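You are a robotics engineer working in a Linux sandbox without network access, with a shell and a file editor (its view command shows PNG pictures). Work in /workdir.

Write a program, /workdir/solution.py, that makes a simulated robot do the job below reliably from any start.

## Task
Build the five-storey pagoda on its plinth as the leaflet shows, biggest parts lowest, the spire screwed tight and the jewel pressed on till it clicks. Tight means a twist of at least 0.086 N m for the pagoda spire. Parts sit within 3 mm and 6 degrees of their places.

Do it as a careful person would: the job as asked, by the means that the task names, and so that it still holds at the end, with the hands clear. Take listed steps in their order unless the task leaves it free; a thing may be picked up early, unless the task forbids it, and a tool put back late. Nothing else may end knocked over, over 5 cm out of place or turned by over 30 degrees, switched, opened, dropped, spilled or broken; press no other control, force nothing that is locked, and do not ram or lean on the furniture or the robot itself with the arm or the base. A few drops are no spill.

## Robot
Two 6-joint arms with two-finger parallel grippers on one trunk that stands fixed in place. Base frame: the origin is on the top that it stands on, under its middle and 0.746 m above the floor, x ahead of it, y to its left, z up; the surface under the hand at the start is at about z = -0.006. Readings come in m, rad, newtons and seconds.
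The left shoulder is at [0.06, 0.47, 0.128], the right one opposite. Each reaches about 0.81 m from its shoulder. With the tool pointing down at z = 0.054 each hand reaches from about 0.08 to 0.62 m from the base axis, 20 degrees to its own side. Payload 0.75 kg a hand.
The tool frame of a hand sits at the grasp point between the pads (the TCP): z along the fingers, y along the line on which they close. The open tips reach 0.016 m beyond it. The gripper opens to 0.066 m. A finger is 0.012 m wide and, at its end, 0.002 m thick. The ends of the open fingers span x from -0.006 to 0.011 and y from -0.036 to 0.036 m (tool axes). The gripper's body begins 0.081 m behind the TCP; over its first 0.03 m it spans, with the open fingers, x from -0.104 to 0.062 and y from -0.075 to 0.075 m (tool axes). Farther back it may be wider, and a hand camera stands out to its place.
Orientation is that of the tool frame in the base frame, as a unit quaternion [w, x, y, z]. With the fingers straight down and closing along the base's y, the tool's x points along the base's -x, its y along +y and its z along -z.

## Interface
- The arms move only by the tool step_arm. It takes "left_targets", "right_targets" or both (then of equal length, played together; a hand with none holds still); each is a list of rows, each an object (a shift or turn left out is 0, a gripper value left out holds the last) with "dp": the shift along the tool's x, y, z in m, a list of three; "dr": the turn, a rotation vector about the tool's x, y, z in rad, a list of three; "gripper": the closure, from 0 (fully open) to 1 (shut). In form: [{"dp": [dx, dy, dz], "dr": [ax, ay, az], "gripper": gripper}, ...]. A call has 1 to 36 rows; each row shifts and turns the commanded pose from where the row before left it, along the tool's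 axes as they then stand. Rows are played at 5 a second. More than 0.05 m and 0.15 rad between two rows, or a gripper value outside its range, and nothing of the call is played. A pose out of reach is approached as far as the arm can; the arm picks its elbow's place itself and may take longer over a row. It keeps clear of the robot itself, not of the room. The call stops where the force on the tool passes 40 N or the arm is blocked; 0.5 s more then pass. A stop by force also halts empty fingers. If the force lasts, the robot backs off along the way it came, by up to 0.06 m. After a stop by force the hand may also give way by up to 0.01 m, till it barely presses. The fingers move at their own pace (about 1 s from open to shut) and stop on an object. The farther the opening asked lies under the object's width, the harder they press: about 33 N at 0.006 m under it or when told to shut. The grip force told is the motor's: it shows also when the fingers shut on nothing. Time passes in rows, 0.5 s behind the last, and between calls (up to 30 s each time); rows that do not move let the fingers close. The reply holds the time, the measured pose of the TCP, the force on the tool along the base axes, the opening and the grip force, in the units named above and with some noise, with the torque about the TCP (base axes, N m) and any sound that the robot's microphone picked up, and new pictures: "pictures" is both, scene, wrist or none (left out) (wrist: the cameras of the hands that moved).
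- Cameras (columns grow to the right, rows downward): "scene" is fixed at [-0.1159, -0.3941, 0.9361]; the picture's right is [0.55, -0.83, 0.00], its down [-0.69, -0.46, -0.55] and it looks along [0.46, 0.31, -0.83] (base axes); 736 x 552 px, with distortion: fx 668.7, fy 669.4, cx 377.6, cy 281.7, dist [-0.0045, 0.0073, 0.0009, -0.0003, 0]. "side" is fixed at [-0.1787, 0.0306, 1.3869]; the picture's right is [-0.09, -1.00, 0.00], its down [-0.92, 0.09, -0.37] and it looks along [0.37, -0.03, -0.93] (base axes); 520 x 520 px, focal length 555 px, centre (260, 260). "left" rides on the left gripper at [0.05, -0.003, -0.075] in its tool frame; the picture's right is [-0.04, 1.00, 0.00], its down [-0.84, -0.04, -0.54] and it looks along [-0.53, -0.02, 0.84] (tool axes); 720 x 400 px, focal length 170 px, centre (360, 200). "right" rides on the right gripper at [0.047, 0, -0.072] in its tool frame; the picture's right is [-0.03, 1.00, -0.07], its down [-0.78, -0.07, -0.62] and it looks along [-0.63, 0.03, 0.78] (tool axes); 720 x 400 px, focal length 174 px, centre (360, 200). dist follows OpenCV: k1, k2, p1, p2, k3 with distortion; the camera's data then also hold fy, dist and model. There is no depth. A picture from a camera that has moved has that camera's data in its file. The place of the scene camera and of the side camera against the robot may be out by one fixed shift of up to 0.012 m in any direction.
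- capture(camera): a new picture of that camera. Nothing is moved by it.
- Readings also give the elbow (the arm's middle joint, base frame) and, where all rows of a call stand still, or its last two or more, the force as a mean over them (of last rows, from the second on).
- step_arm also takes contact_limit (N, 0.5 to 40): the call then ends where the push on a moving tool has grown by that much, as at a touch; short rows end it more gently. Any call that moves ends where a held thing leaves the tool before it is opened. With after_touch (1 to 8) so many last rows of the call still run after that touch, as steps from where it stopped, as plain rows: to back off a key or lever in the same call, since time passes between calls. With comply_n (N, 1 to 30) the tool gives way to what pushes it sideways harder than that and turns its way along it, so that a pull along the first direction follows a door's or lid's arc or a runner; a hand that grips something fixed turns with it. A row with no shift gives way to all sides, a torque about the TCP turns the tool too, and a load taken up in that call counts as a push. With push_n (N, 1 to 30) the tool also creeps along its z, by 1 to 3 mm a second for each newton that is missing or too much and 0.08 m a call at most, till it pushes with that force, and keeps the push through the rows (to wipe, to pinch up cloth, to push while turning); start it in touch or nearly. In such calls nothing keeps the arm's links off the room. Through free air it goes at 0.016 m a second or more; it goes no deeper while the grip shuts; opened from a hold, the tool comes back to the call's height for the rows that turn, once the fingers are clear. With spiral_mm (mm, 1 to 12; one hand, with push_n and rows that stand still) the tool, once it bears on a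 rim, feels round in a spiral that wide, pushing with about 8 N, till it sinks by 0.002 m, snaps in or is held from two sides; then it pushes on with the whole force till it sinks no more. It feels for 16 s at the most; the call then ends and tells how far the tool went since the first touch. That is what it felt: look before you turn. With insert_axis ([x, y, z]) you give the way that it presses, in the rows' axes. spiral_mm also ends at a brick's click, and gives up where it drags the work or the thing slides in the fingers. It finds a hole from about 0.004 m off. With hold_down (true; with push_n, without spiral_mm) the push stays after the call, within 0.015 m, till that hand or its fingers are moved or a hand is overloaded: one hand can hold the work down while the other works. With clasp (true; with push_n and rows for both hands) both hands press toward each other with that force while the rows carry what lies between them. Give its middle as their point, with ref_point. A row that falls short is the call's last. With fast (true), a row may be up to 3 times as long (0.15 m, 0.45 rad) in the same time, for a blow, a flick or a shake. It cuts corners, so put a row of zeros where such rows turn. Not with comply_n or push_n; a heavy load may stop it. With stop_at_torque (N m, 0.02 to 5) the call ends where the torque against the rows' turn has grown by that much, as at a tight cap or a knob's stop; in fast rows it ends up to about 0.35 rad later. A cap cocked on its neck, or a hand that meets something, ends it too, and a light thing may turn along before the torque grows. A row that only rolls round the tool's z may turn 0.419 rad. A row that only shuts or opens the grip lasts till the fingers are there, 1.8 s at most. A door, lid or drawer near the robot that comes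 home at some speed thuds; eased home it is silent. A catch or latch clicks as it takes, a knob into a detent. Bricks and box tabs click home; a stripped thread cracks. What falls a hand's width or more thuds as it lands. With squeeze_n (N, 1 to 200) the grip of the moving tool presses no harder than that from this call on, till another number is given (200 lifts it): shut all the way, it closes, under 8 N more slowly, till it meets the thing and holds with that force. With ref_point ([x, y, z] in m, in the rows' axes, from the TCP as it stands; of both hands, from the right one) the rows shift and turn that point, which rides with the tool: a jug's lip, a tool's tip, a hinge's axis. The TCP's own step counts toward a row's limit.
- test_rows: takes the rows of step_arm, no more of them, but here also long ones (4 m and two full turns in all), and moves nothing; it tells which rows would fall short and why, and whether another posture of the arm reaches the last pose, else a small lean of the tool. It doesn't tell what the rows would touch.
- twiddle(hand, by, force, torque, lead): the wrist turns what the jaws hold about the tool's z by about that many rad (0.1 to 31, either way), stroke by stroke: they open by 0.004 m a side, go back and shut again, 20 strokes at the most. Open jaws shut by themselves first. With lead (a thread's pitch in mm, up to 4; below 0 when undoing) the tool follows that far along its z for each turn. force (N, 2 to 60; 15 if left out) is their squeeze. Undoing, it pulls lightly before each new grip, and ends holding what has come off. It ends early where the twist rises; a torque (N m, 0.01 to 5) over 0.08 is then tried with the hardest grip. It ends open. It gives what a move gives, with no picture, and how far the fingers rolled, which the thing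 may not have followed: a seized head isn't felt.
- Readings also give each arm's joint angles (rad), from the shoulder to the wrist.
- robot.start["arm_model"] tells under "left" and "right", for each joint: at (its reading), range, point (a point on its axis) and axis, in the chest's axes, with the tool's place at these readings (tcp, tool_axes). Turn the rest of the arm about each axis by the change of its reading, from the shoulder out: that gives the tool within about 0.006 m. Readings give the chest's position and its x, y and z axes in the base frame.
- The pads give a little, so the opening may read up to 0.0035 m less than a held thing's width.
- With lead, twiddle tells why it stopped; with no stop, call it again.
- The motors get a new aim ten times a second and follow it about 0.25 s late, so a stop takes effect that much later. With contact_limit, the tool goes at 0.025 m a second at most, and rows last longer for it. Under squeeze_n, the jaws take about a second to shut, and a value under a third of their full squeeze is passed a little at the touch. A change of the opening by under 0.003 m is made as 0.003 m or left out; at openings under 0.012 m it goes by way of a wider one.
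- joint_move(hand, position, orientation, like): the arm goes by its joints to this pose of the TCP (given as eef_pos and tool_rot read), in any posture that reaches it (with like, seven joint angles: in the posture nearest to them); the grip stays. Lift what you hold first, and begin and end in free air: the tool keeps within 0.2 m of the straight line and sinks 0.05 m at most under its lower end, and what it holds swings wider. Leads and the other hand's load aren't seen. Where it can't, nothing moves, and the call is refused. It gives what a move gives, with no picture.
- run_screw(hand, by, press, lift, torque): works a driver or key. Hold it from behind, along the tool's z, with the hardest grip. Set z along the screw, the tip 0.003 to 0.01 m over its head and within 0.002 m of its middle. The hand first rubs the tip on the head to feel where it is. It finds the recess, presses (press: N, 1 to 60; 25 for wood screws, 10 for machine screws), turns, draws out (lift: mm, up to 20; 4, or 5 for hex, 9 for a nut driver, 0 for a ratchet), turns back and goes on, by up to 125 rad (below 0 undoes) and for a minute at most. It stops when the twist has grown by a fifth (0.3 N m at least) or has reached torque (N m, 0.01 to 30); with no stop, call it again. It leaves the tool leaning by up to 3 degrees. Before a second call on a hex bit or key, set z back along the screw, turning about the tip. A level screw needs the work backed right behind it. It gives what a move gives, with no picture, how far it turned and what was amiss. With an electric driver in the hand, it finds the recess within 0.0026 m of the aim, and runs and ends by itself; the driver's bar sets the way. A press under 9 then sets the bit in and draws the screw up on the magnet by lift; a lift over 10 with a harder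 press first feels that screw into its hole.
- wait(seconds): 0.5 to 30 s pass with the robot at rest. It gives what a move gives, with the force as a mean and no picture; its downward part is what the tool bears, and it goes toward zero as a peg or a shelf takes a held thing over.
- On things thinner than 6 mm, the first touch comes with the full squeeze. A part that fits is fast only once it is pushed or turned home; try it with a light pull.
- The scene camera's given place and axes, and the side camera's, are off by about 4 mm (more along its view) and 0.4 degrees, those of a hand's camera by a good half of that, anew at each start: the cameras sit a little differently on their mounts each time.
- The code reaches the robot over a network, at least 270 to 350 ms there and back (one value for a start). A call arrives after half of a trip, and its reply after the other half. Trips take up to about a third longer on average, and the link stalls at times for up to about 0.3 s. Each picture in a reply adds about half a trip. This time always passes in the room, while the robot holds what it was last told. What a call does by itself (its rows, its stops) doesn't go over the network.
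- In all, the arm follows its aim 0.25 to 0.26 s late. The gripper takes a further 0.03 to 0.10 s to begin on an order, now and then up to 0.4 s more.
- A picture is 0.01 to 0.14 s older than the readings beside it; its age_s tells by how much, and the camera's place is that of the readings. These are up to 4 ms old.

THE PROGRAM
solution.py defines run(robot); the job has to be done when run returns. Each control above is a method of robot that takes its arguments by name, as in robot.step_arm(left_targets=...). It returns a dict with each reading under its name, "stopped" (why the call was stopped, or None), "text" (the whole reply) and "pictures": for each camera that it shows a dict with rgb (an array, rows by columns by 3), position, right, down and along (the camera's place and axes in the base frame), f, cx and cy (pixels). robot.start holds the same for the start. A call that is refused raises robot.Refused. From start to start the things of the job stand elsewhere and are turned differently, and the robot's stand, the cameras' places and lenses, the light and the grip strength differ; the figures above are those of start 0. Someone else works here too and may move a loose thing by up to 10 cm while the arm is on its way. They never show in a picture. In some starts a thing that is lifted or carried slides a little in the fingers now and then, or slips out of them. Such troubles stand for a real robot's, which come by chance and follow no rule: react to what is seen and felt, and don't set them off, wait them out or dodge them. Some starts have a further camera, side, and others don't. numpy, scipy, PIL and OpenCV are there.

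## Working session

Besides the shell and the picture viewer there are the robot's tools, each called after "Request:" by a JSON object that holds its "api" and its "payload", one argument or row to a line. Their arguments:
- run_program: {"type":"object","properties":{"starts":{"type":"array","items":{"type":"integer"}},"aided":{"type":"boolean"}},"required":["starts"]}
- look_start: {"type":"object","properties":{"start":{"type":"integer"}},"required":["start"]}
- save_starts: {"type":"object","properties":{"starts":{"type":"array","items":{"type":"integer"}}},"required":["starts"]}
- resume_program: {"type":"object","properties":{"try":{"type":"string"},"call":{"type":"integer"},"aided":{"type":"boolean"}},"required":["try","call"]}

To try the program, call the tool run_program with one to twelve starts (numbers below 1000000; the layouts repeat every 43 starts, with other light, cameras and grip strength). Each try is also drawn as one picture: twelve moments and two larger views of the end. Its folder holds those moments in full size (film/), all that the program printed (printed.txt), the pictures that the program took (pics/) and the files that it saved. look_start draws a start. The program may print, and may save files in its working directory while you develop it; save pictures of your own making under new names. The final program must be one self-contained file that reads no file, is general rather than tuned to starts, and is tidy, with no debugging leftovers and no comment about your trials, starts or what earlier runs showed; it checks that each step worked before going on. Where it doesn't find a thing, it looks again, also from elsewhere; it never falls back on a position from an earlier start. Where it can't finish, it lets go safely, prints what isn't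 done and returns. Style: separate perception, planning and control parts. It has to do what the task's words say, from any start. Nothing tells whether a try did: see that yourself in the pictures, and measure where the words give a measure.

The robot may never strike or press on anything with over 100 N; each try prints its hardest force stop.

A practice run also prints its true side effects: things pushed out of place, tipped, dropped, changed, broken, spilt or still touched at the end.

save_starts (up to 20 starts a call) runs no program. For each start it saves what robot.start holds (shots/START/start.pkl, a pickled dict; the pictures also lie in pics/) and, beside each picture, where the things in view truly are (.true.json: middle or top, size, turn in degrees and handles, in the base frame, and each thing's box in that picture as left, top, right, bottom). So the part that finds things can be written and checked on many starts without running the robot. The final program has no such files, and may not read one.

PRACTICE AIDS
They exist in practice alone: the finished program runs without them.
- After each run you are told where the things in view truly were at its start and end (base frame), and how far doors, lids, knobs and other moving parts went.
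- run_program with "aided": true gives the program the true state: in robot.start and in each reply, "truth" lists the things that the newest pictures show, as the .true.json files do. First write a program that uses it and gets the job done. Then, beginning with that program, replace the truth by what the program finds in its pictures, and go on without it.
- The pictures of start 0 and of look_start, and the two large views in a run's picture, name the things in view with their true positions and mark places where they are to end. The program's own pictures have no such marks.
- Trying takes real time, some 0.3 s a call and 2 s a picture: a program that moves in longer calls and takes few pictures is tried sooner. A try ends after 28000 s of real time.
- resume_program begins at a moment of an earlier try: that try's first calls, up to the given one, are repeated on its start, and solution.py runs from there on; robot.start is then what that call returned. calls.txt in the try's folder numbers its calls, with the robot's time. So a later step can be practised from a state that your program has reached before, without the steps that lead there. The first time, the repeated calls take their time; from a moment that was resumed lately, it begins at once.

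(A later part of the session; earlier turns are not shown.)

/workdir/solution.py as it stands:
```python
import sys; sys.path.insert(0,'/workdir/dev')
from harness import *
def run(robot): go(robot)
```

Request:
{"api": "run_program", "payload": {
  "starts": [86,92,93,95,96,98,99,143,101,103,105,109],
  "aided": true
}}

```text
start 86: the program ran to its end; ended at 1355 s after 554 calls; force stops 0; side effects: none; picture: runs/039_start86/film.png
truly, at the start (base frame, m): pagoda plinth middle [0.313, -0.065, 0.008], turned -89.0 degrees; biggest pagoda storey middle [0.258, -0.268, 0.028], turned -180.0 degrees; biggest pagoda roof middle [0.491, 0.251, 0.011], turned -149.0 degrees; big pagoda storey middle [0.357, -0.465, 0.022], turned -6.0 degrees; big pagoda roof middle [0.453, 0.076, 0.011], turned 79.0 degrees; medium pagoda storey middle [0.229, -0.181, 0.025], turned -161.0 degrees; medium pagoda roof middle [0.328, 0.123, 0.011], turned 92.0 degrees; small pagoda storey middle [0.301, -0.364, 0.025], turned -31.0 degrees; small pagoda roof middle [0.342, 0.278, 0.011], turned -4.0 degrees; smallest pagoda storey middle [0.322, -0.23, 0.026], turned -98.0 degrees; smallest pagoda roof middle [0.398, -0.247, 0.01], turned 67.0 degrees; pagoda spire middle [0.41, -0.352, 0.009], turned -177.0 degrees; spire jewel middle [0.208, -0.381, 0.01], turned 172.0 degrees; storey board middle [0.319, -0.31, 0.001], turned -99.0 degrees; roof board middle [0.404, 0.175, -0.002], turned -103.0 degrees
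truly, at the end (base frame, m): pagoda plinth middle [0.313, -0.065, 0.008], turned -89.0 degrees; biggest pagoda storey middle [0.313, -0.065, 0.041], turned -90.0 degrees; biggest pagoda roof middle [0.313, -0.065, 0.051], turned -180.0 degrees; big pagoda storey middle [0.313, -0.065, 0.084], turned 90.0 degrees; big pagoda roof middle [0.313, -0.065, 0.09], turned 1.0 degrees; medium pagoda storey middle [0.313, -0.065, 0.123], turned -88.0 degrees; medium pagoda roof middle [0.313, -0.065, 0.129], turned 0.0 degrees; small pagoda storey middle [0.313, -0.065, 0.162], turned 2.0 degrees; small pagoda roof middle [0.312, -0.066, 0.168], turned 1.0 degrees; smallest pagoda storey middle [0.312, -0.065, 0.202], turned 91.0 degrees; smallest pagoda roof middle [0.313, -0.065, 0.207], turned 91.0 degrees; pagoda spire middle [0.312, -0.065, 0.25], turned -71.0 degrees; spire jewel middle [0.312, -0.065, 0.286], turned -23.0 degrees; storey board middle [0.319, -0.31, 0.001], turned -99.0 degrees; roof board middle [0.404, 0.175, -0.002], turned -103.0 degrees
130 Trying to put the big roof on: the big roof is not where it was.
554 The pagoda is built.
554 calls 28 min cpu 59 s 251 MB

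start 92: the program ran to its end; ended at 1646 s after 717 calls; force stops 0; side effects: none; picture: runs/039_start92/film.png
truly, at the start (base frame, m): pagoda plinth middle [0.345, -0.055, 0.009], turned -87.0 degrees; biggest pagoda storey middle [0.251, -0.309, 0.029], turned -11.0 degrees; biggest pagoda roof middle [0.327, 0.297, 0.011], turned -52.0 degrees; big pagoda storey middle [0.477, -0.328, 0.026], turned 5.0 degrees; big pagoda roof middle [0.246, 0.118, 0.011], turned 95.0 degrees; medium pagoda storey middle [0.298, -0.214, 0.026], turned 85.0 degrees; medium pagoda roof middle [0.386, 0.098, 0.011], turned 101.0 degrees; small pagoda storey middle [0.356, -0.273, 0.026], turned -83.0 degrees; small pagoda roof middle [0.161, 0.244, 0.009], turned 14.0 degrees; smallest pagoda storey middle [0.328, -0.329, 0.027], turned 99.0 degrees; smallest pagoda roof middle [0.433, -0.243, 0.011], turned -5.0 degrees; pagoda spire middle [0.334, -0.427, 0.01], turned 127.0 degrees; spire jewel middle [0.27, -0.434, 0.011], turned 89.0 degrees; storey board middle [0.368, -0.314, 0.002], turned -88.0 degrees; roof board middle [0.312, 0.194, -0.002], turned -92.0 degrees
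truly, at the end (base frame, m): pagoda plinth middle [0.345, -0.055, 0.009], turned -87.0 degrees; biggest pagoda storey middle [0.345, -0.055, 0.043], turned 2.0 degrees; biggest pagoda roof middle [0.345, -0.055, 0.053], turned -87.0 degrees; big pagoda storey middle [0.345, -0.055, 0.086], turned 3.0 degrees; big pagoda roof middle [0.345, -0.055, 0.092], turned 94.0 degrees; medium pagoda storey middle [0.345, -0.055, 0.125], turned -176.0 degrees; medium pagoda roof middle [0.345, -0.055, 0.132], turned 93.0 degrees; small pagoda storey middle [0.345, -0.055, 0.165], turned -86.0 degrees; small pagoda roof middle [0.345, -0.054, 0.171], turned 94.0 degrees; smallest pagoda storey middle [0.346, -0.054, 0.206], turned -176.0 degrees; smallest pagoda roof middle [0.346, -0.054, 0.211], turned 94.0 degrees; pagoda spire middle [0.346, -0.054, 0.255], turned 100.0 degrees; spire jewel middle [0.346, -0.054, 0.292], turned -163.0 degrees; storey board middle [0.368, -0.314, 0.002], turned -88.0 degrees; roof board middle [0.312, 0.194, -0.002], turned -92.0 degrees
607 Trying to put the jewel on: the jewel didn't go on.
643 Trying to put the jewel on: the jewel is not where it was.
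717 The pagoda is built.
717 calls 37 min cpu 69 s 251 MB

start 93: the program ran to its end; ended at 1297 s after 552 calls; force stops 0; side effects: none; picture: runs/039_start93/film.png
truly, at the start (base frame, m): pagoda plinth middle [0.232, 0.068, 0.014], turned -5.0 degrees; biggest pagoda storey middle [0.208, -0.198, 0.035], turned -24.0 degrees; biggest pagoda roof middle [0.286, 0.22, 0.016], turned 72.0 degrees; big pagoda storey middle [0.208, -0.043, 0.031], turned -136.0 degrees; big pagoda roof middle [0.445, 0.314, 0.016], turned -80.0 degrees; medium pagoda storey middle [0.359, -0.322, 0.031], turned -161.0 degrees; medium pagoda roof middle [0.415, 0.167, 0.016], turned 80.0 degrees; small pagoda storey middle [0.287, -0.154, 0.031], turned -30.0 degrees; small pagoda roof middle [0.295, 0.371, 0.016], turned -125.0 degrees; smallest pagoda storey middle [0.164, -0.268, 0.032], turned 154.0 degrees; smallest pagoda roof middle [0.372, -0.136, 0.016], turned 177.0 degrees; pagoda spire middle [0.37, -0.248, 0.015], turned -64.0 degrees; spire jewel middle [0.182, -0.302, 0.013], turned 88.0 degrees; roof board middle [0.38, 0.272, 0.003], turned -108.0 degrees; storey board middle [0.289, -0.196, 0.007], turned -104.0 degrees; pagoda leaflet middle [0.593, 0.011, 0.132], turned -100.0 degrees
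truly, at the end (base frame, m): pagoda plinth middle [0.232, 0.068, 0.014], turned -5.0 degrees; biggest pagoda storey middle [0.232, 0.068, 0.048], turned -6.0 degrees; biggest pagoda roof middle [0.232, 0.068, 0.058], turned -6.0 degrees; big pagoda storey middle [0.232, 0.068, 0.091], turned 174.0 degrees; big pagoda roof middle [0.232, 0.068, 0.097], turned 175.0 degrees; medium pagoda storey middle [0.232, 0.068, 0.131], turned -95.0 degrees; medium pagoda roof middle [0.232, 0.068, 0.137], turned -6.0 degrees; small pagoda storey middle [0.232, 0.068, 0.17], turned -6.0 degrees; small pagoda roof middle [0.232, 0.068, 0.177], turned 174.0 degrees; smallest pagoda storey middle [0.232, 0.069, 0.212], turned 84.0 degrees; smallest pagoda roof middle [0.232, 0.069, 0.216], turned -96.0 degrees; pagoda spire middle [0.232, 0.069, 0.261], turned 102.0 degrees; spire jewel middle [0.232, 0.069, 0.298], turned -127.0 degrees; roof board middle [0.38, 0.272, 0.003], turned -108.0 degrees; storey board middle [0.289, -0.196, 0.007], turned -104.0 degrees
552 The pagoda is built.
552 calls 27 min cpu 58 s 251 MB

start 95: the program ran to its end; ended at 1572 s after 666 calls; force stops 0; side effects: none; picture: runs/039_start95/film.png
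truly, at the start (base frame, m): pagoda plinth middle [0.339, -0.007, 0.009], turned -85.0 degrees; biggest pagoda storey middle [0.299, -0.265, 0.03], turned 154.0 degrees; biggest pagoda roof middle [0.366, 0.326, 0.012], turned -87.0 degrees; big pagoda storey middle [0.512, -0.292, 0.026], turned 107.0 degrees; big pagoda roof middle [0.253, 0.136, 0.012], turned -168.0 degrees; medium pagoda storey middle [0.258, -0.161, 0.026], turned -10.0 degrees; medium pagoda roof middle [0.146, 0.276, 0.01], turned -16.0 degrees; small pagoda storey middle [0.371, -0.159, 0.026], turned 145.0 degrees; small pagoda roof middle [0.384, 0.18, 0.012], turned 112.0 degrees; smallest pagoda storey middle [0.414, -0.306, 0.028], turned 14.0 degrees; smallest pagoda roof middle [0.459, -0.153, 0.012], turned 27.0 degrees; pagoda spire middle [0.362, -0.37, 0.01], turned 70.0 degrees; spire jewel middle [0.274, -0.403, 0.001], turned -111.0 degrees; storey board middle [0.401, -0.233, 0.002], turned -76.0 degrees; roof board middle [0.306, 0.235, -0.002], turned -78.0 degrees; pagoda leaflet middle [0.618, 0.052, 0.127], turned -78.0 degrees
truly, at the end (base frame, m): pagoda plinth middle [0.339, -0.007, 0.009], turned -85.0 degrees; biggest pagoda storey middle [0.339, -0.007, 0.043], turned -176.0 degrees; biggest pagoda roof middle [0.339, -0.007, 0.053], turned 93.0 degrees; big pagoda storey middle [0.339, -0.007, 0.087], turned 93.0 degrees; big pagoda roof middle [0.339, -0.007, 0.093], turned -178.0 degrees; medium pagoda storey middle [0.339, -0.007, 0.126], turned 4.0 degrees; medium pagoda roof middle [0.339, -0.007, 0.132], turned 96.0 degrees; small pagoda storey middle [0.339, -0.006, 0.166], turned -176.0 degrees; small pagoda roof middle [0.339, -0.007, 0.172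], turned 3.0 degrees; smallest pagoda storey middle [0.339, -0.007, 0.207], turned 2.0 degrees; smallest pagoda roof middle [0.339, -0.006, 0.212], turned 2.0 degrees; pagoda spire middle [0.339, -0.007, 0.256], turned -100.0 degrees; spire jewel middle [0.339, -0.007, 0.293], turned -142.0 degrees; roof board middle [0.306, 0.235, -0.002], turned -78.0 degrees; storey board middle [0.401, -0.233, 0.002], turned -76.0 degrees
666 The pagoda is built.
666 calls 33 min cpu 73 s 249 MB

start 96: the program ran to its end; ended at 4029 s after 1290 calls; force stops 0; side effects: none; picture: runs/039_start96/film.png
truly, at the start (base frame, m): pagoda plinth middle [0.22, 0.025, 0.011], turned 104.0 degrees; biggest pagoda storey middle [0.246, -0.22, 0.033], turned -69.0 degrees; biggest pagoda roof middle [0.363, 0.383, 0.013], turned 115.0 degrees; big pagoda storey middle [0.391, -0.336, 0.029], turned -173.0 degrees; big pagoda roof middle [0.263, 0.198, 0.013], turned -8.0 degrees; medium pagoda storey middle [0.259, -0.107, 0.029], turned -141.0 degrees; medium pagoda roof middle [0.2, 0.342, 0.013], turned -7.0 degrees; small pagoda storey middle [0.326, -0.095, 0.029], turned 138.0 degrees; small pagoda roof middle [0.434, -0.119, 0.013], turned 24.0 degrees; smallest pagoda storey middle [0.312, -0.289, 0.03], turned -109.0 degrees; smallest pagoda roof middle [0.401, 0.202, 0.013], turned -75.0 degrees; pagoda spire middle [0.456, -0.31, 0.012], turned 51.0 degrees; spire jewel middle [0.209, -0.365, 0.002], turned -84.0 degrees; roof board middle [0.314, 0.285, -0.001], turned -86.0 degrees; storey board middle [0.352, -0.203, 0.003], turned -86.0 degrees
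truly, at the end (base frame, m): pagoda plinth middle [0.22, 0.025, 0.011], turned 104.0 degrees; biggest pagoda storey middle [0.22, 0.025, 0.047], turned 14.0 degrees; biggest pagoda roof middle [0.22, 0.025, 0.057], turned 14.0 degrees; big pagoda storey middle [0.22, 0.024, 0.092], turned -76.0 degrees; big pagoda roof middle [0.221, 0.025, 0.099], turned -76.0 degrees; medium pagoda storey middle [0.221, 0.024, 0.134], turned 104.0 degrees; medium pagoda roof middle [0.22, 0.024, 0.141], turned -76.0 degrees; small pagoda storey middle [0.22, 0.024, 0.176], turned 104.0 degrees; small pagoda roof middle [0.221, 0.024, 0.183], turned 104.0 degrees; smallest pagoda storey middle [0.386, 0.108, 0.034], turned -91.0 degrees; smallest pagoda roof middle [0.386, 0.103, 0.032], turned -91.0 degrees; pagoda spire middle [0.384, 0.059, 0.012], turned 49.0 degrees; spire jewel middle [0.209, -0.365, 0.002], turned -84.0 degrees; roof board middle [0.314, 0.285, -0.001], turned -86.0 degrees; storey board middle [0.352, -0.203, 0.003], turned -86.0 degrees
175 ng to put the medium storey on: the medium storey is not where it was.
191 ng to put the medium storey on: the medium storey is not where it was.
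432 Trying to put the spire on: the spire slipped out of the fingers.
598 Trying to put the spire on: the spire didn't go on.
627 Trying to put the spire on: the spire is not where it was.
653 Trying to put the spire on: the spire is not where it was.
741 ying to put the smallest storey on: the smallest storey was not found.
823 ying to put the smallest storey on: the smallest storey was not found.
900 ying to put the smallest storey on: the smallest storey was not found.
977 ying to put the smallest storey on: the smallest storey was not found.
1054 ying to put the smallest storey on: the smallest storey was not found.
1128 ying to put the smallest storey on: the smallest storey was not found.
1211 ying to put the smallest storey on: the smallest storey was not found.
1287 ying to put the smallest storey on: the smallest storey was not found.
1290  put the jewel on; press the jewel till it clicks; inspect the pagoda.
1290 calls 56 min cpu 226 s 242 MB

start 98: the program ran to its end; ended at 1293 s after 526 calls; force stops 0; side effects: none; picture: runs/039_start98/film.png
truly, at the start (base frame, m): pagoda plinth middle [0.315, -0.015, 0.006], turned 16.0 degrees; biggest pagoda storey middle [0.275, -0.329, 0.028], turned 79.0 degrees; biggest pagoda roof middle [0.408, 0.367, 0.009], turned 56.0 degrees; big pagoda storey middle [0.468, -0.356, 0.024], turned 69.0 degrees; big pagoda roof middle [0.301, 0.146, 0.009], turned 96.0 degrees; medium pagoda storey middle [0.269, -0.207, 0.024], turned 150.0 degrees; medium pagoda roof middle [0.437, 0.117, 0.009], turned 2.0 degrees; small pagoda storey middle [0.345, -0.203, 0.024], turned 36.0 degrees; small pagoda roof middle [0.202, 0.315, 0.007], turned -45.0 degrees; smallest pagoda storey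 middle [0.409, -0.232, 0.025], turned 51.0 degrees; smallest pagoda roof middle [0.46, -0.122, 0.009], turned -44.0 degrees; pagoda spire middle [0.516, -0.321, 0.007], turned -160.0 degrees; spire jewel middle [0.352, -0.373, 0.008], turned -119.0 degrees; storey board middle [0.395, -0.259, -0.001], turned -79.0 degrees; roof board middle [0.352, 0.246, -0.005], turned -85.0 degrees; pagoda leaflet middle [0.661, -0.106, 0.124], turned -84.0 degrees
truly, at the end (base frame, m): pagoda plinth middle [0.315, -0.015, 0.006], turned 16.0 degrees; biggest pagoda storey middle [0.315, -0.015, 0.041], turned 105.0 degrees; biggest pagoda roof middle [0.315, -0.015, 0.051], turned 15.0 degrees; big pagoda storey middle [0.315, -0.015, 0.086], turned 106.0 degrees; big pagoda roof middle [0.315, -0.015, 0.093], turned 106.0 degrees; medium pagoda storey middle [0.315, -0.015, 0.127], turned -164.0 degrees; medium pagoda roof middle [0.315, -0.015, 0.133], turned 18.0 degrees; small pagoda storey middle [0.315, -0.015, 0.168], turned 106.0 degrees; small pagoda roof middle [0.315, -0.015, 0.174], turned 17.0 degrees; smallest pagoda storey middle [0.315, -0.015, 0.211], turned 106.0 degrees; smallest pagoda roof middle [0.315, -0.015, 0.215], turned 15.0 degrees; pagoda spire middle [0.315, -0.015, 0.261], turned -8.0 degrees; spire jewel middle [0.315, -0.015, 0.299], turned -163.0 degrees; storey board middle [0.395, -0.259, -0.001], turned -79.0 degrees; roof board middle [0.352, 0.246, -0.005], turned -85.0 degrees
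526 The pagoda is built.
526 calls 26 min cpu 70 s 265 MB

start 99: the program ran to its end; ended at 1765 s after 803 calls; force stops 0; side effects: none; picture: runs/039_start99/film.png
truly, at the start (base frame, m): pagoda plinth middle [0.284, -0.019, 0.009], turned 20.0 degrees; biggest pagoda storey middle [0.298, -0.297, 0.031], turned 42.0 degrees; biggest pagoda roof middle [0.314, 0.325, 0.012], turned -73.0 degrees; big pagoda storey middle [0.483, -0.34, 0.027], turned 60.0 degrees; big pagoda roof middle [0.358, 0.166, 0.012], turned 110.0 degrees; medium pagoda storey middle [0.21, -0.226, 0.025], turned 165.0 degrees; medium pagoda roof middle [0.413, -0.209, 0.012], turned 76.0 degrees; small pagoda storey middle [0.321, -0.193, 0.027], turned -112.0 degrees; small pagoda roof middle [0.241, 0.124, 0.012], turned 107.0 degrees; smallest pagoda storey middle [0.327, -0.393, 0.028], turned 70.0 degrees; smallest pagoda roof middle [0.186, 0.269, 0.012], turned -177.0 degrees; pagoda spire middle [0.463, -0.385, 0.011], turned 161.0 degrees; spire jewel middle [0.251, -0.395, 0.009], turned 172.0 degrees; storey board middle [0.357, -0.289, 0.002], turned -86.0 degrees; roof board middle [0.275, 0.224, -0.001], turned -73.0 degrees
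truly, at the end (base frame, m): pagoda plinth middle [0.284, -0.019, 0.009], turned 20.0 degrees; biggest pagoda storey middle [0.284, -0.019, 0.044], turned 19.0 degrees; biggest pagoda roof middle [0.284, -0.019, 0.054], turned -71.0 degrees; big pagoda storey middle [0.284, -0.019, 0.089], turned 20.0 degrees; big pagoda roof middle [0.284, -0.019, 0.095], turned -159.0 degrees; medium pagoda storey middle [0.284, -0.019, 0.129], turned 111.0 degrees; medium pagoda roof middle [0.284, -0.019, 0.136], turned -161.0 degrees; small pagoda storey middle [0.284, -0.019, 0.17], turned -158.0 degrees; small pagoda roof middle [0.284, -0.019, 0.176], turned 21.0 degrees; smallest pagoda storey middle [0.284, -0.019, 0.212], turned 111.0 degrees; smallest pagoda roof middle [0.284, -0.02, 0.217], turned -70.0 degrees; pagoda spire middle [0.284, -0.019, 0.262], turned -58.0 degrees; spire jewel middle [0.284, -0.019, 0.3], turned -143.0 degrees; storey board middle [0.357, -0.291, 0.002], turned -86.0 degrees; roof board middle [0.275, 0.224, -0.001], turned -73.0 degrees
733 Trying to put the jewel on: the jewel didn't go on.
803 The pagoda is built.
803 calls 42 min cpu 80 s 266 MB

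start 143: the program ran to its end; ended at 1420 s after 621 calls; force stops 0; side effects: none; picture: runs/039_start143/film.png
truly, at the start (base frame, m): pagoda plinth middle [0.287, 0.112, 0.014], turned -74.0 degrees; biggest pagoda storey middle [0.181, -0.176, 0.031], turned 12.0 degrees; biggest pagoda roof middle [0.409, 0.409, 0.017], turned 3.0 degrees; big pagoda storey middle [0.263, -0.293, 0.031], turned 64.0 degrees; big pagoda roof middle [0.273, 0.292, 0.017], turned -10.0 degrees; medium pagoda storey middle [0.245, -0.089, 0.031], turned 0.0 degrees; medium pagoda roof middle [0.277, 0.418, 0.017], turned 174.0 degrees; small pagoda storey middle [0.325, -0.089, 0.031], turned 127.0 degrees; small pagoda roof middle [0.393, 0.281, 0.017], turned 175.0 degrees; smallest pagoda storey middle [0.259, -0.183, 0.032], turned 78.0 degrees; smallest pagoda roof middle [0.41, -0.094, 0.016], turned 82.0 degrees; pagoda spire middle [0.412, -0.284, 0.015], turned 105.0 degrees; spire jewel middle [0.152, -0.271, 0.006], turned -52.0 degrees; storey board middle [0.334, -0.162, 0.007], turned -90.0 degrees; pagoda leaflet middle [0.584, 0.062, 0.132], turned -93.0 degrees; roof board middle [0.34, 0.358, 0.004], turned -95.0 degrees
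truly, at the end (base frame, m): pagoda plinth middle [0.287, 0.112, 0.014], turned -74.0 degrees; biggest pagoda storey middle [0.287, 0.112, 0.047], turned 105.0 degrees; biggest pagoda roof middle [0.287, 0.112, 0.057], turned -75.0 degrees; big pagoda storey middle [0.287, 0.112, 0.09], turned -165.0 degrees; big pagoda roof middle [0.287, 0.112, 0.096], turned -75.0 degrees; medium pagoda storey middle [0.287, 0.112, 0.129], turned 15.0 degrees; medium pagoda roof middle [0.287, 0.112, 0.135], turned 104.0 degrees; small pagoda storey middle [0.287, 0.112, 0.168], turned 106.0 degrees; small pagoda roof middle [0.287, 0.112, 0.175], turned 105.0 degrees; smallest pagoda storey middle [0.287, 0.113, 0.209], turned -166.0 degrees; smallest pagoda roof middle [0.287, 0.113, 0.214], turned -166.0 degrees; pagoda spire middle [0.287, 0.113, 0.257], turned 142.0 degrees; spire jewel middle [0.287, 0.113, 0.294], turned -154.0 degrees; roof board middle [0.34, 0.358, 0.004], turned -95.0 degrees; storey board middle [0.334, -0.162, 0.007], turned -90.0 degrees
621 The pagoda is built.
621 calls 29 min cpu 61 s 253 MB

start 101: the program ran to its end; ended at 1868 s after 757 calls; force stops 0; side effects: none; picture: runs/039_start101/film.png
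truly, at the start (base frame, m): pagoda plinth middle [0.277, -0.063, 0.01], turned 121.0 degrees; biggest pagoda storey middle [0.446, -0.386, 0.031], turned -53.0 degrees; biggest pagoda roof middle [0.297, 0.307, 0.012], turned 120.0 degrees; big pagoda storey middle [0.435, -0.295, 0.027], turned -84.0 degrees; big pagoda roof middle [0.176, 0.119, 0.012], turned 106.0 degrees; medium pagoda storey middle [0.255, -0.235, 0.027], turned 79.0 degrees; medium pagoda roof middle [0.308, 0.149, 0.012], turned -76.0 degrees; small pagoda storey middle [0.282, -0.338, 0.027], turned -97.0 degrees; small pagoda roof middle [-0.006, 0.203, 0.004], turned -168.0 degrees; smallest pagoda storey middle [0.361, -0.289, 0.028], turned 16.0 degrees; smallest pagoda roof middle [0.382, -0.199, 0.012], turned -107.0 degrees; pagoda spire middle [0.352, -0.401, 0.011], turned 123.0 degrees; spire jewel middle [0.289, -0.443, 0.009], turned 129.0 degrees; storey board middle [0.371, -0.292, 0.002], turned -78.0 degrees; roof board middle [0.23, 0.206, -0.001], turned -78.0 degrees
truly, at the end (base frame, m): pagoda plinth middle [0.277, -0.063, 0.01], turned 121.0 degrees; biggest pagoda storey middle [0.277, -0.063, 0.044], turned -60.0 degrees; biggest pagoda roof middle [0.277, -0.063, 0.054], turned 30.0 degrees; big pagoda storey middle [0.277, -0.063, 0.088], turned 120.0 degrees; big pagoda roof middle [0.277, -0.062, 0.094], turned 120.0 degrees; medium pagoda storey middle [0.277, -0.062, 0.128], turned 120.0 degrees; medium pagoda roof middle [0.277, -0.062, 0.135], turned -152.0 degrees; small pagoda storey middle [0.277, -0.062, 0.169], turned -60.0 degrees; small pagoda roof middle [0.277, -0.062, 0.175], turned -60.0 degrees; smallest pagoda storey middle [0.277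, -0.062, 0.21], turned 30.0 degrees; smallest pagoda roof middle [0.276, -0.062, 0.215], turned -151.0 degrees; pagoda spire middle [0.277, -0.062, 0.26], turned -131.0 degrees; spire jewel middle [0.277, -0.062, 0.298], turned -106.0 degrees; storey board middle [0.371, -0.291, 0.002], turned -79.0 degrees; roof board middle [0.23, 0.206, -0.001], turned -78.0 degrees
207 g to put the big storey on: the big storey slipped out of the fingers.
325 to put the medium roof on: the medium roof slipped out of the fingers.
757 The pagoda is built.
757 calls 37 min cpu 89 s 264 MB

start 103: the program ran to its end; ended at 1600 s after 687 calls; force stops 0; side effects: none; picture: runs/039_start103/film.png
truly, at the start (base frame, m): pagoda plinth middle [0.355, 0.072, 0.014], turned 65.0 degrees; biggest pagoda storey middle [0.268, -0.223, 0.035], turned 178.0 degrees; biggest pagoda roof middle [0.244, 0.242, 0.017], turned 93.0 degrees; big pagoda storey middle [0.481, -0.291, 0.031], turned -166.0 degrees; big pagoda roof middle [0.372, 0.39, 0.017], turned 65.0 degrees; medium pagoda storey middle [0.27, -0.146, 0.031], turned 44.0 degrees; medium pagoda roof middle [0.386, 0.246, 0.017], turned -28.0 degrees; small pagoda storey middle [0.34, -0.123, 0.031], turned -143.0 degrees; small pagoda roof middle [0.226, 0.382, 0.017], turned -175.0 degrees; smallest pagoda storey middle [0.387, -0.203, 0.032], turned 18.0 degrees; smallest pagoda roof middle [0.437, -0.091, 0.016], turned 117.0 degrees; pagoda spire middle [0.444, -0.18, 0.015], turned 175.0 degrees; spire jewel middle [0.206, -0.316, 0.006], turned -24.0 degrees; storey board middle [0.373, -0.182, 0.007], turned -82.0 degrees; pagoda leaflet middle [0.596, 0.144, 0.132], turned -81.0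 degrees; roof board middle [0.311, 0.33, 0.004], turned -87.0 degrees
truly, at the end (base frame, m): pagoda plinth middle [0.355, 0.072, 0.014], turned 65.0 degrees; biggest pagoda storey middle [0.355, 0.072, 0.048], turned 153.0 degrees; biggest pagoda roof middle [0.355, 0.072, 0.058], turned 153.0 degrees; big pagoda roof middle [0.355, 0.072, 0.098], turned 64.0 degrees; medium pagoda storey middle [0.355, 0.072, 0.131], turned 154.0 degrees; medium pagoda roof middle [0.355, 0.072, 0.137], turned -26.0 degrees; small pagoda storey middle [0.355, 0.072, 0.171], turned 154.0 degrees; small pagoda roof middle [0.355, 0.072, 0.177], turned 64.0 degrees; smallest pagoda storey middle [0.355, 0.072, 0.212], turned -26.0 degrees; smallest pagoda roof middle [0.355, 0.073, 0.217], turned 63.0 degrees; pagoda spire middle [0.355, 0.072, 0.261], turned -84.0 degrees; spire jewel middle [0.355, 0.072, 0.298], turned 47.0 degrees; roof board middle [0.311, 0.33, 0.004], turned -87.0 degrees; storey board middle [0.373, -0.182, 0.007], turned -82.0 degrees
687 The pagoda is built.
687 calls 35 min cpu 72 s 256 MB

start 105: the program ran to its end; ended at 1541 s after 615 calls; force stops 0; side effects: none; picture: runs/039_start105/film.png
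truly, at the start (base frame, m): pagoda plinth middle [0.337, 0.045, 0.008], turned -40.0 degrees; biggest pagoda storey middle [0.185, -0.207, 0.028], turned 169.0 degrees; biggest pagoda roof middle [0.461, 0.39, 0.01], turned 78.0 degrees; big pagoda storey middle [0.373, -0.293, 0.025], turned 80.0 degrees; big pagoda roof middle [0.297, 0.411, 0.01], turned 93.0 degrees; medium pagoda storey middle [0.174, -0.084, 0.025], turned -145.0 degrees; medium pagoda roof middle [0.296, 0.241, 0.01], turned -98.0 degrees; small pagoda storey middle [0.248, -0.105, 0.025], turned -119.0 degrees; small pagoda roof middle [0.428, 0.224, 0.01], turned 171.0 degrees; smallest pagoda storey middle [0.303, -0.265, 0.026], turned -17.0 degrees; smallest pagoda roof middle [0.338, -0.123, 0.01], turned 107.0 degrees; pagoda spire middle [0.311, -0.367, 0.001], turned 77.0 degrees; spire jewel middle [0.081, -0.237, 0.0], turned 24.0 degrees; storey board middle [0.274, -0.196, 0.001], turned -91.0 degrees; pagoda leaflet middle [0.593, 0.018, 0.126], turned -101.0 degrees; roof board middle [0.382, 0.316, -0.003], turned -107.0 degrees
truly, at the end (base frame, m): pagoda plinth middle [0.337, 0.045, 0.008], turned -40.0 degrees; biggest pagoda storey middle [0.337, 0.045, 0.041], turned 49.0 degrees; biggest pagoda roof middle [0.337, 0.045, 0.051], turned 48.0 degrees; big pagoda storey middle [0.337, 0.045, 0.084], turned 138.0 degrees; big pagoda roof middle [0.337, 0.045, 0.09], turned 47.0 degrees; medium pagoda storey middle [0.337, 0.045, 0.124], turned -132.0 degrees; medium pagoda roof middle [0.336, 0.045, 0.13], turned -131.0 degrees; small pagoda storey middle [0.337, 0.045, 0.163], turned -130.0 degrees; small pagoda roof middle [0.337, 0.045, 0.169], turned 138.0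 degrees; smallest pagoda storey middle [0.337, 0.045, 0.203], turned 51.0 degrees; smallest pagoda roof middle [0.337, 0.045, 0.208], turned 50.0 degrees; pagoda spire middle [0.337, 0.045, 0.252], turned -115.0 degrees; spire jewel middle [0.337, 0.045, 0.288], turned -135.0 degrees; roof board middle [0.382, 0.316, -0.003], turned -107.0 degrees; storey board middle [0.274, -0.196, 0.001], turned -91.0 degrees
41  to put the biggest storey on: the biggest storey is not where it was.
615 The pagoda is built.
615 calls 32 min cpu 90 s 251 MB

start 109: the program ran to its end; ended at 1780 s after 754 calls; force stops 0; side effects: none; picture: runs/039_start109/film.png
truly, at the start (base frame, m): pagoda plinth middle [0.187, 0.065, 0.006], turned 79.0 degrees; biggest pagoda storey middle [0.13, -0.201, 0.027], turned -78.0 degrees; biggest pagoda roof middle [0.274, 0.23, 0.008], turned 74.0 degrees; big pagoda storey middle [0.3, -0.345, 0.023], turned 160.0 degrees; big pagoda roof middle [0.439, 0.325, 0.008], turned 86.0 degrees; medium pagoda storey middle [0.173, -0.098, 0.023], turned -25.0 degrees; medium pagoda roof middle [0.41, 0.189, 0.008], turned -21.0 degrees; small pagoda storey middle [0.245, -0.066, 0.023], turned 52.0 degrees; small pagoda roof middle [0.338, -0.168, 0.008], turned 66.0 degrees; smallest pagoda storey middle [0.199, -0.225, 0.024], turned -170.0 degrees; smallest pagoda roof middle [0.307, 0.373, 0.008], turned -119.0 degrees; pagoda spire middle [0.195, -0.361, -0.001], turned -147.0 degrees; spire jewel middle [0.152, -0.329, -0.003], turned 92.0 degrees; storey board middle [0.257, -0.199, -0.002], turned -115.0 degrees; pagoda leaflet middle [0.574, -0.047, 0.123], turned -101.0 degrees; roof board middle [0.361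, 0.287, -0.005], turned -106.0 degrees
truly, at the end (base frame, m): pagoda plinth middle [0.187, 0.065, 0.006], turned 79.0 degrees; biggest pagoda storey middle [0.187, 0.065, 0.04], turned -102.0 degrees; biggest pagoda roof middle [0.187, 0.065, 0.05], turned -12.0 degrees; big pagoda storey middle [0.187, 0.065, 0.085], turned -101.0 degrees; big pagoda roof middle [0.187, 0.064, 0.091], turned -11.0 degrees; medium pagoda storey middle [0.187, 0.065, 0.125], turned -11.0 degrees; medium pagoda roof middle [0.188, 0.065, 0.131], turned -102.0 degrees; small pagoda storey middle [0.188, 0.065, 0.166], turned 79.0 degrees; small pagoda roof middle [0.188, 0.065, 0.172], turned -11.0 degrees; smallest pagoda storey middle [0.188, 0.065, 0.208], turned -101.0 degrees; smallest pagoda roof middle [0.188, 0.064, 0.212], turned 79.0 degrees; pagoda spire middle [0.188, 0.065, 0.257], turned -175.0 degrees; spire jewel middle [0.188, 0.065, 0.295], turned -131.0 degrees; roof board middle [0.361, 0.287, -0.005], turned -106.0 degrees; storey board middle [0.257, -0.199, -0.002], turned -115.0 degrees
267 g to put the small roof on: the small roof slipped out of the fingers.
349 ng to put the smallest roof on: the smallest roof is not where it was.
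474 Trying to put the spire on: the fingers didn't get down to the spire.
514 Trying to put the spire on: the fingers didn't get down to the spire.
555 Trying to put the spire on: the spire slipped out of the fingers.
754 The pagoda is built.
754 calls 33 min cpu 73 s 252 MB
```

```bash
cd /workdir && ls && cat build.sh && wc -l src/*
```

```text
__pycache__
build.sh
dev
pics
runs
shots
solution.py
src
start0
tools_sheet.py
view
#!/bin/bash
# joins src/*.py into lib.py (dev import) ; "final" also writes solution.py
cd /workdir; python3 - "$@" <<'P'
import glob,sys
s='\n\n'.join(open(f).read() for f in sorted(glob.glob('src/*.py')))
open('dev/lib.py','w').write(s)
if 'final' in sys.argv: open('solution.py','w').write(s)
P
   110 src/00_geometry.py
   188 src/10_shapes.py
   178 src/20_vision.py
    68 src/25_arm.py
   264 src/30_estimate.py
   253 src/35_sight.py
   131 src/40_plan.py
   212 src/45_grips.py
   270 src/50_control.py
   494 src/60_job.py
  2168 total
```

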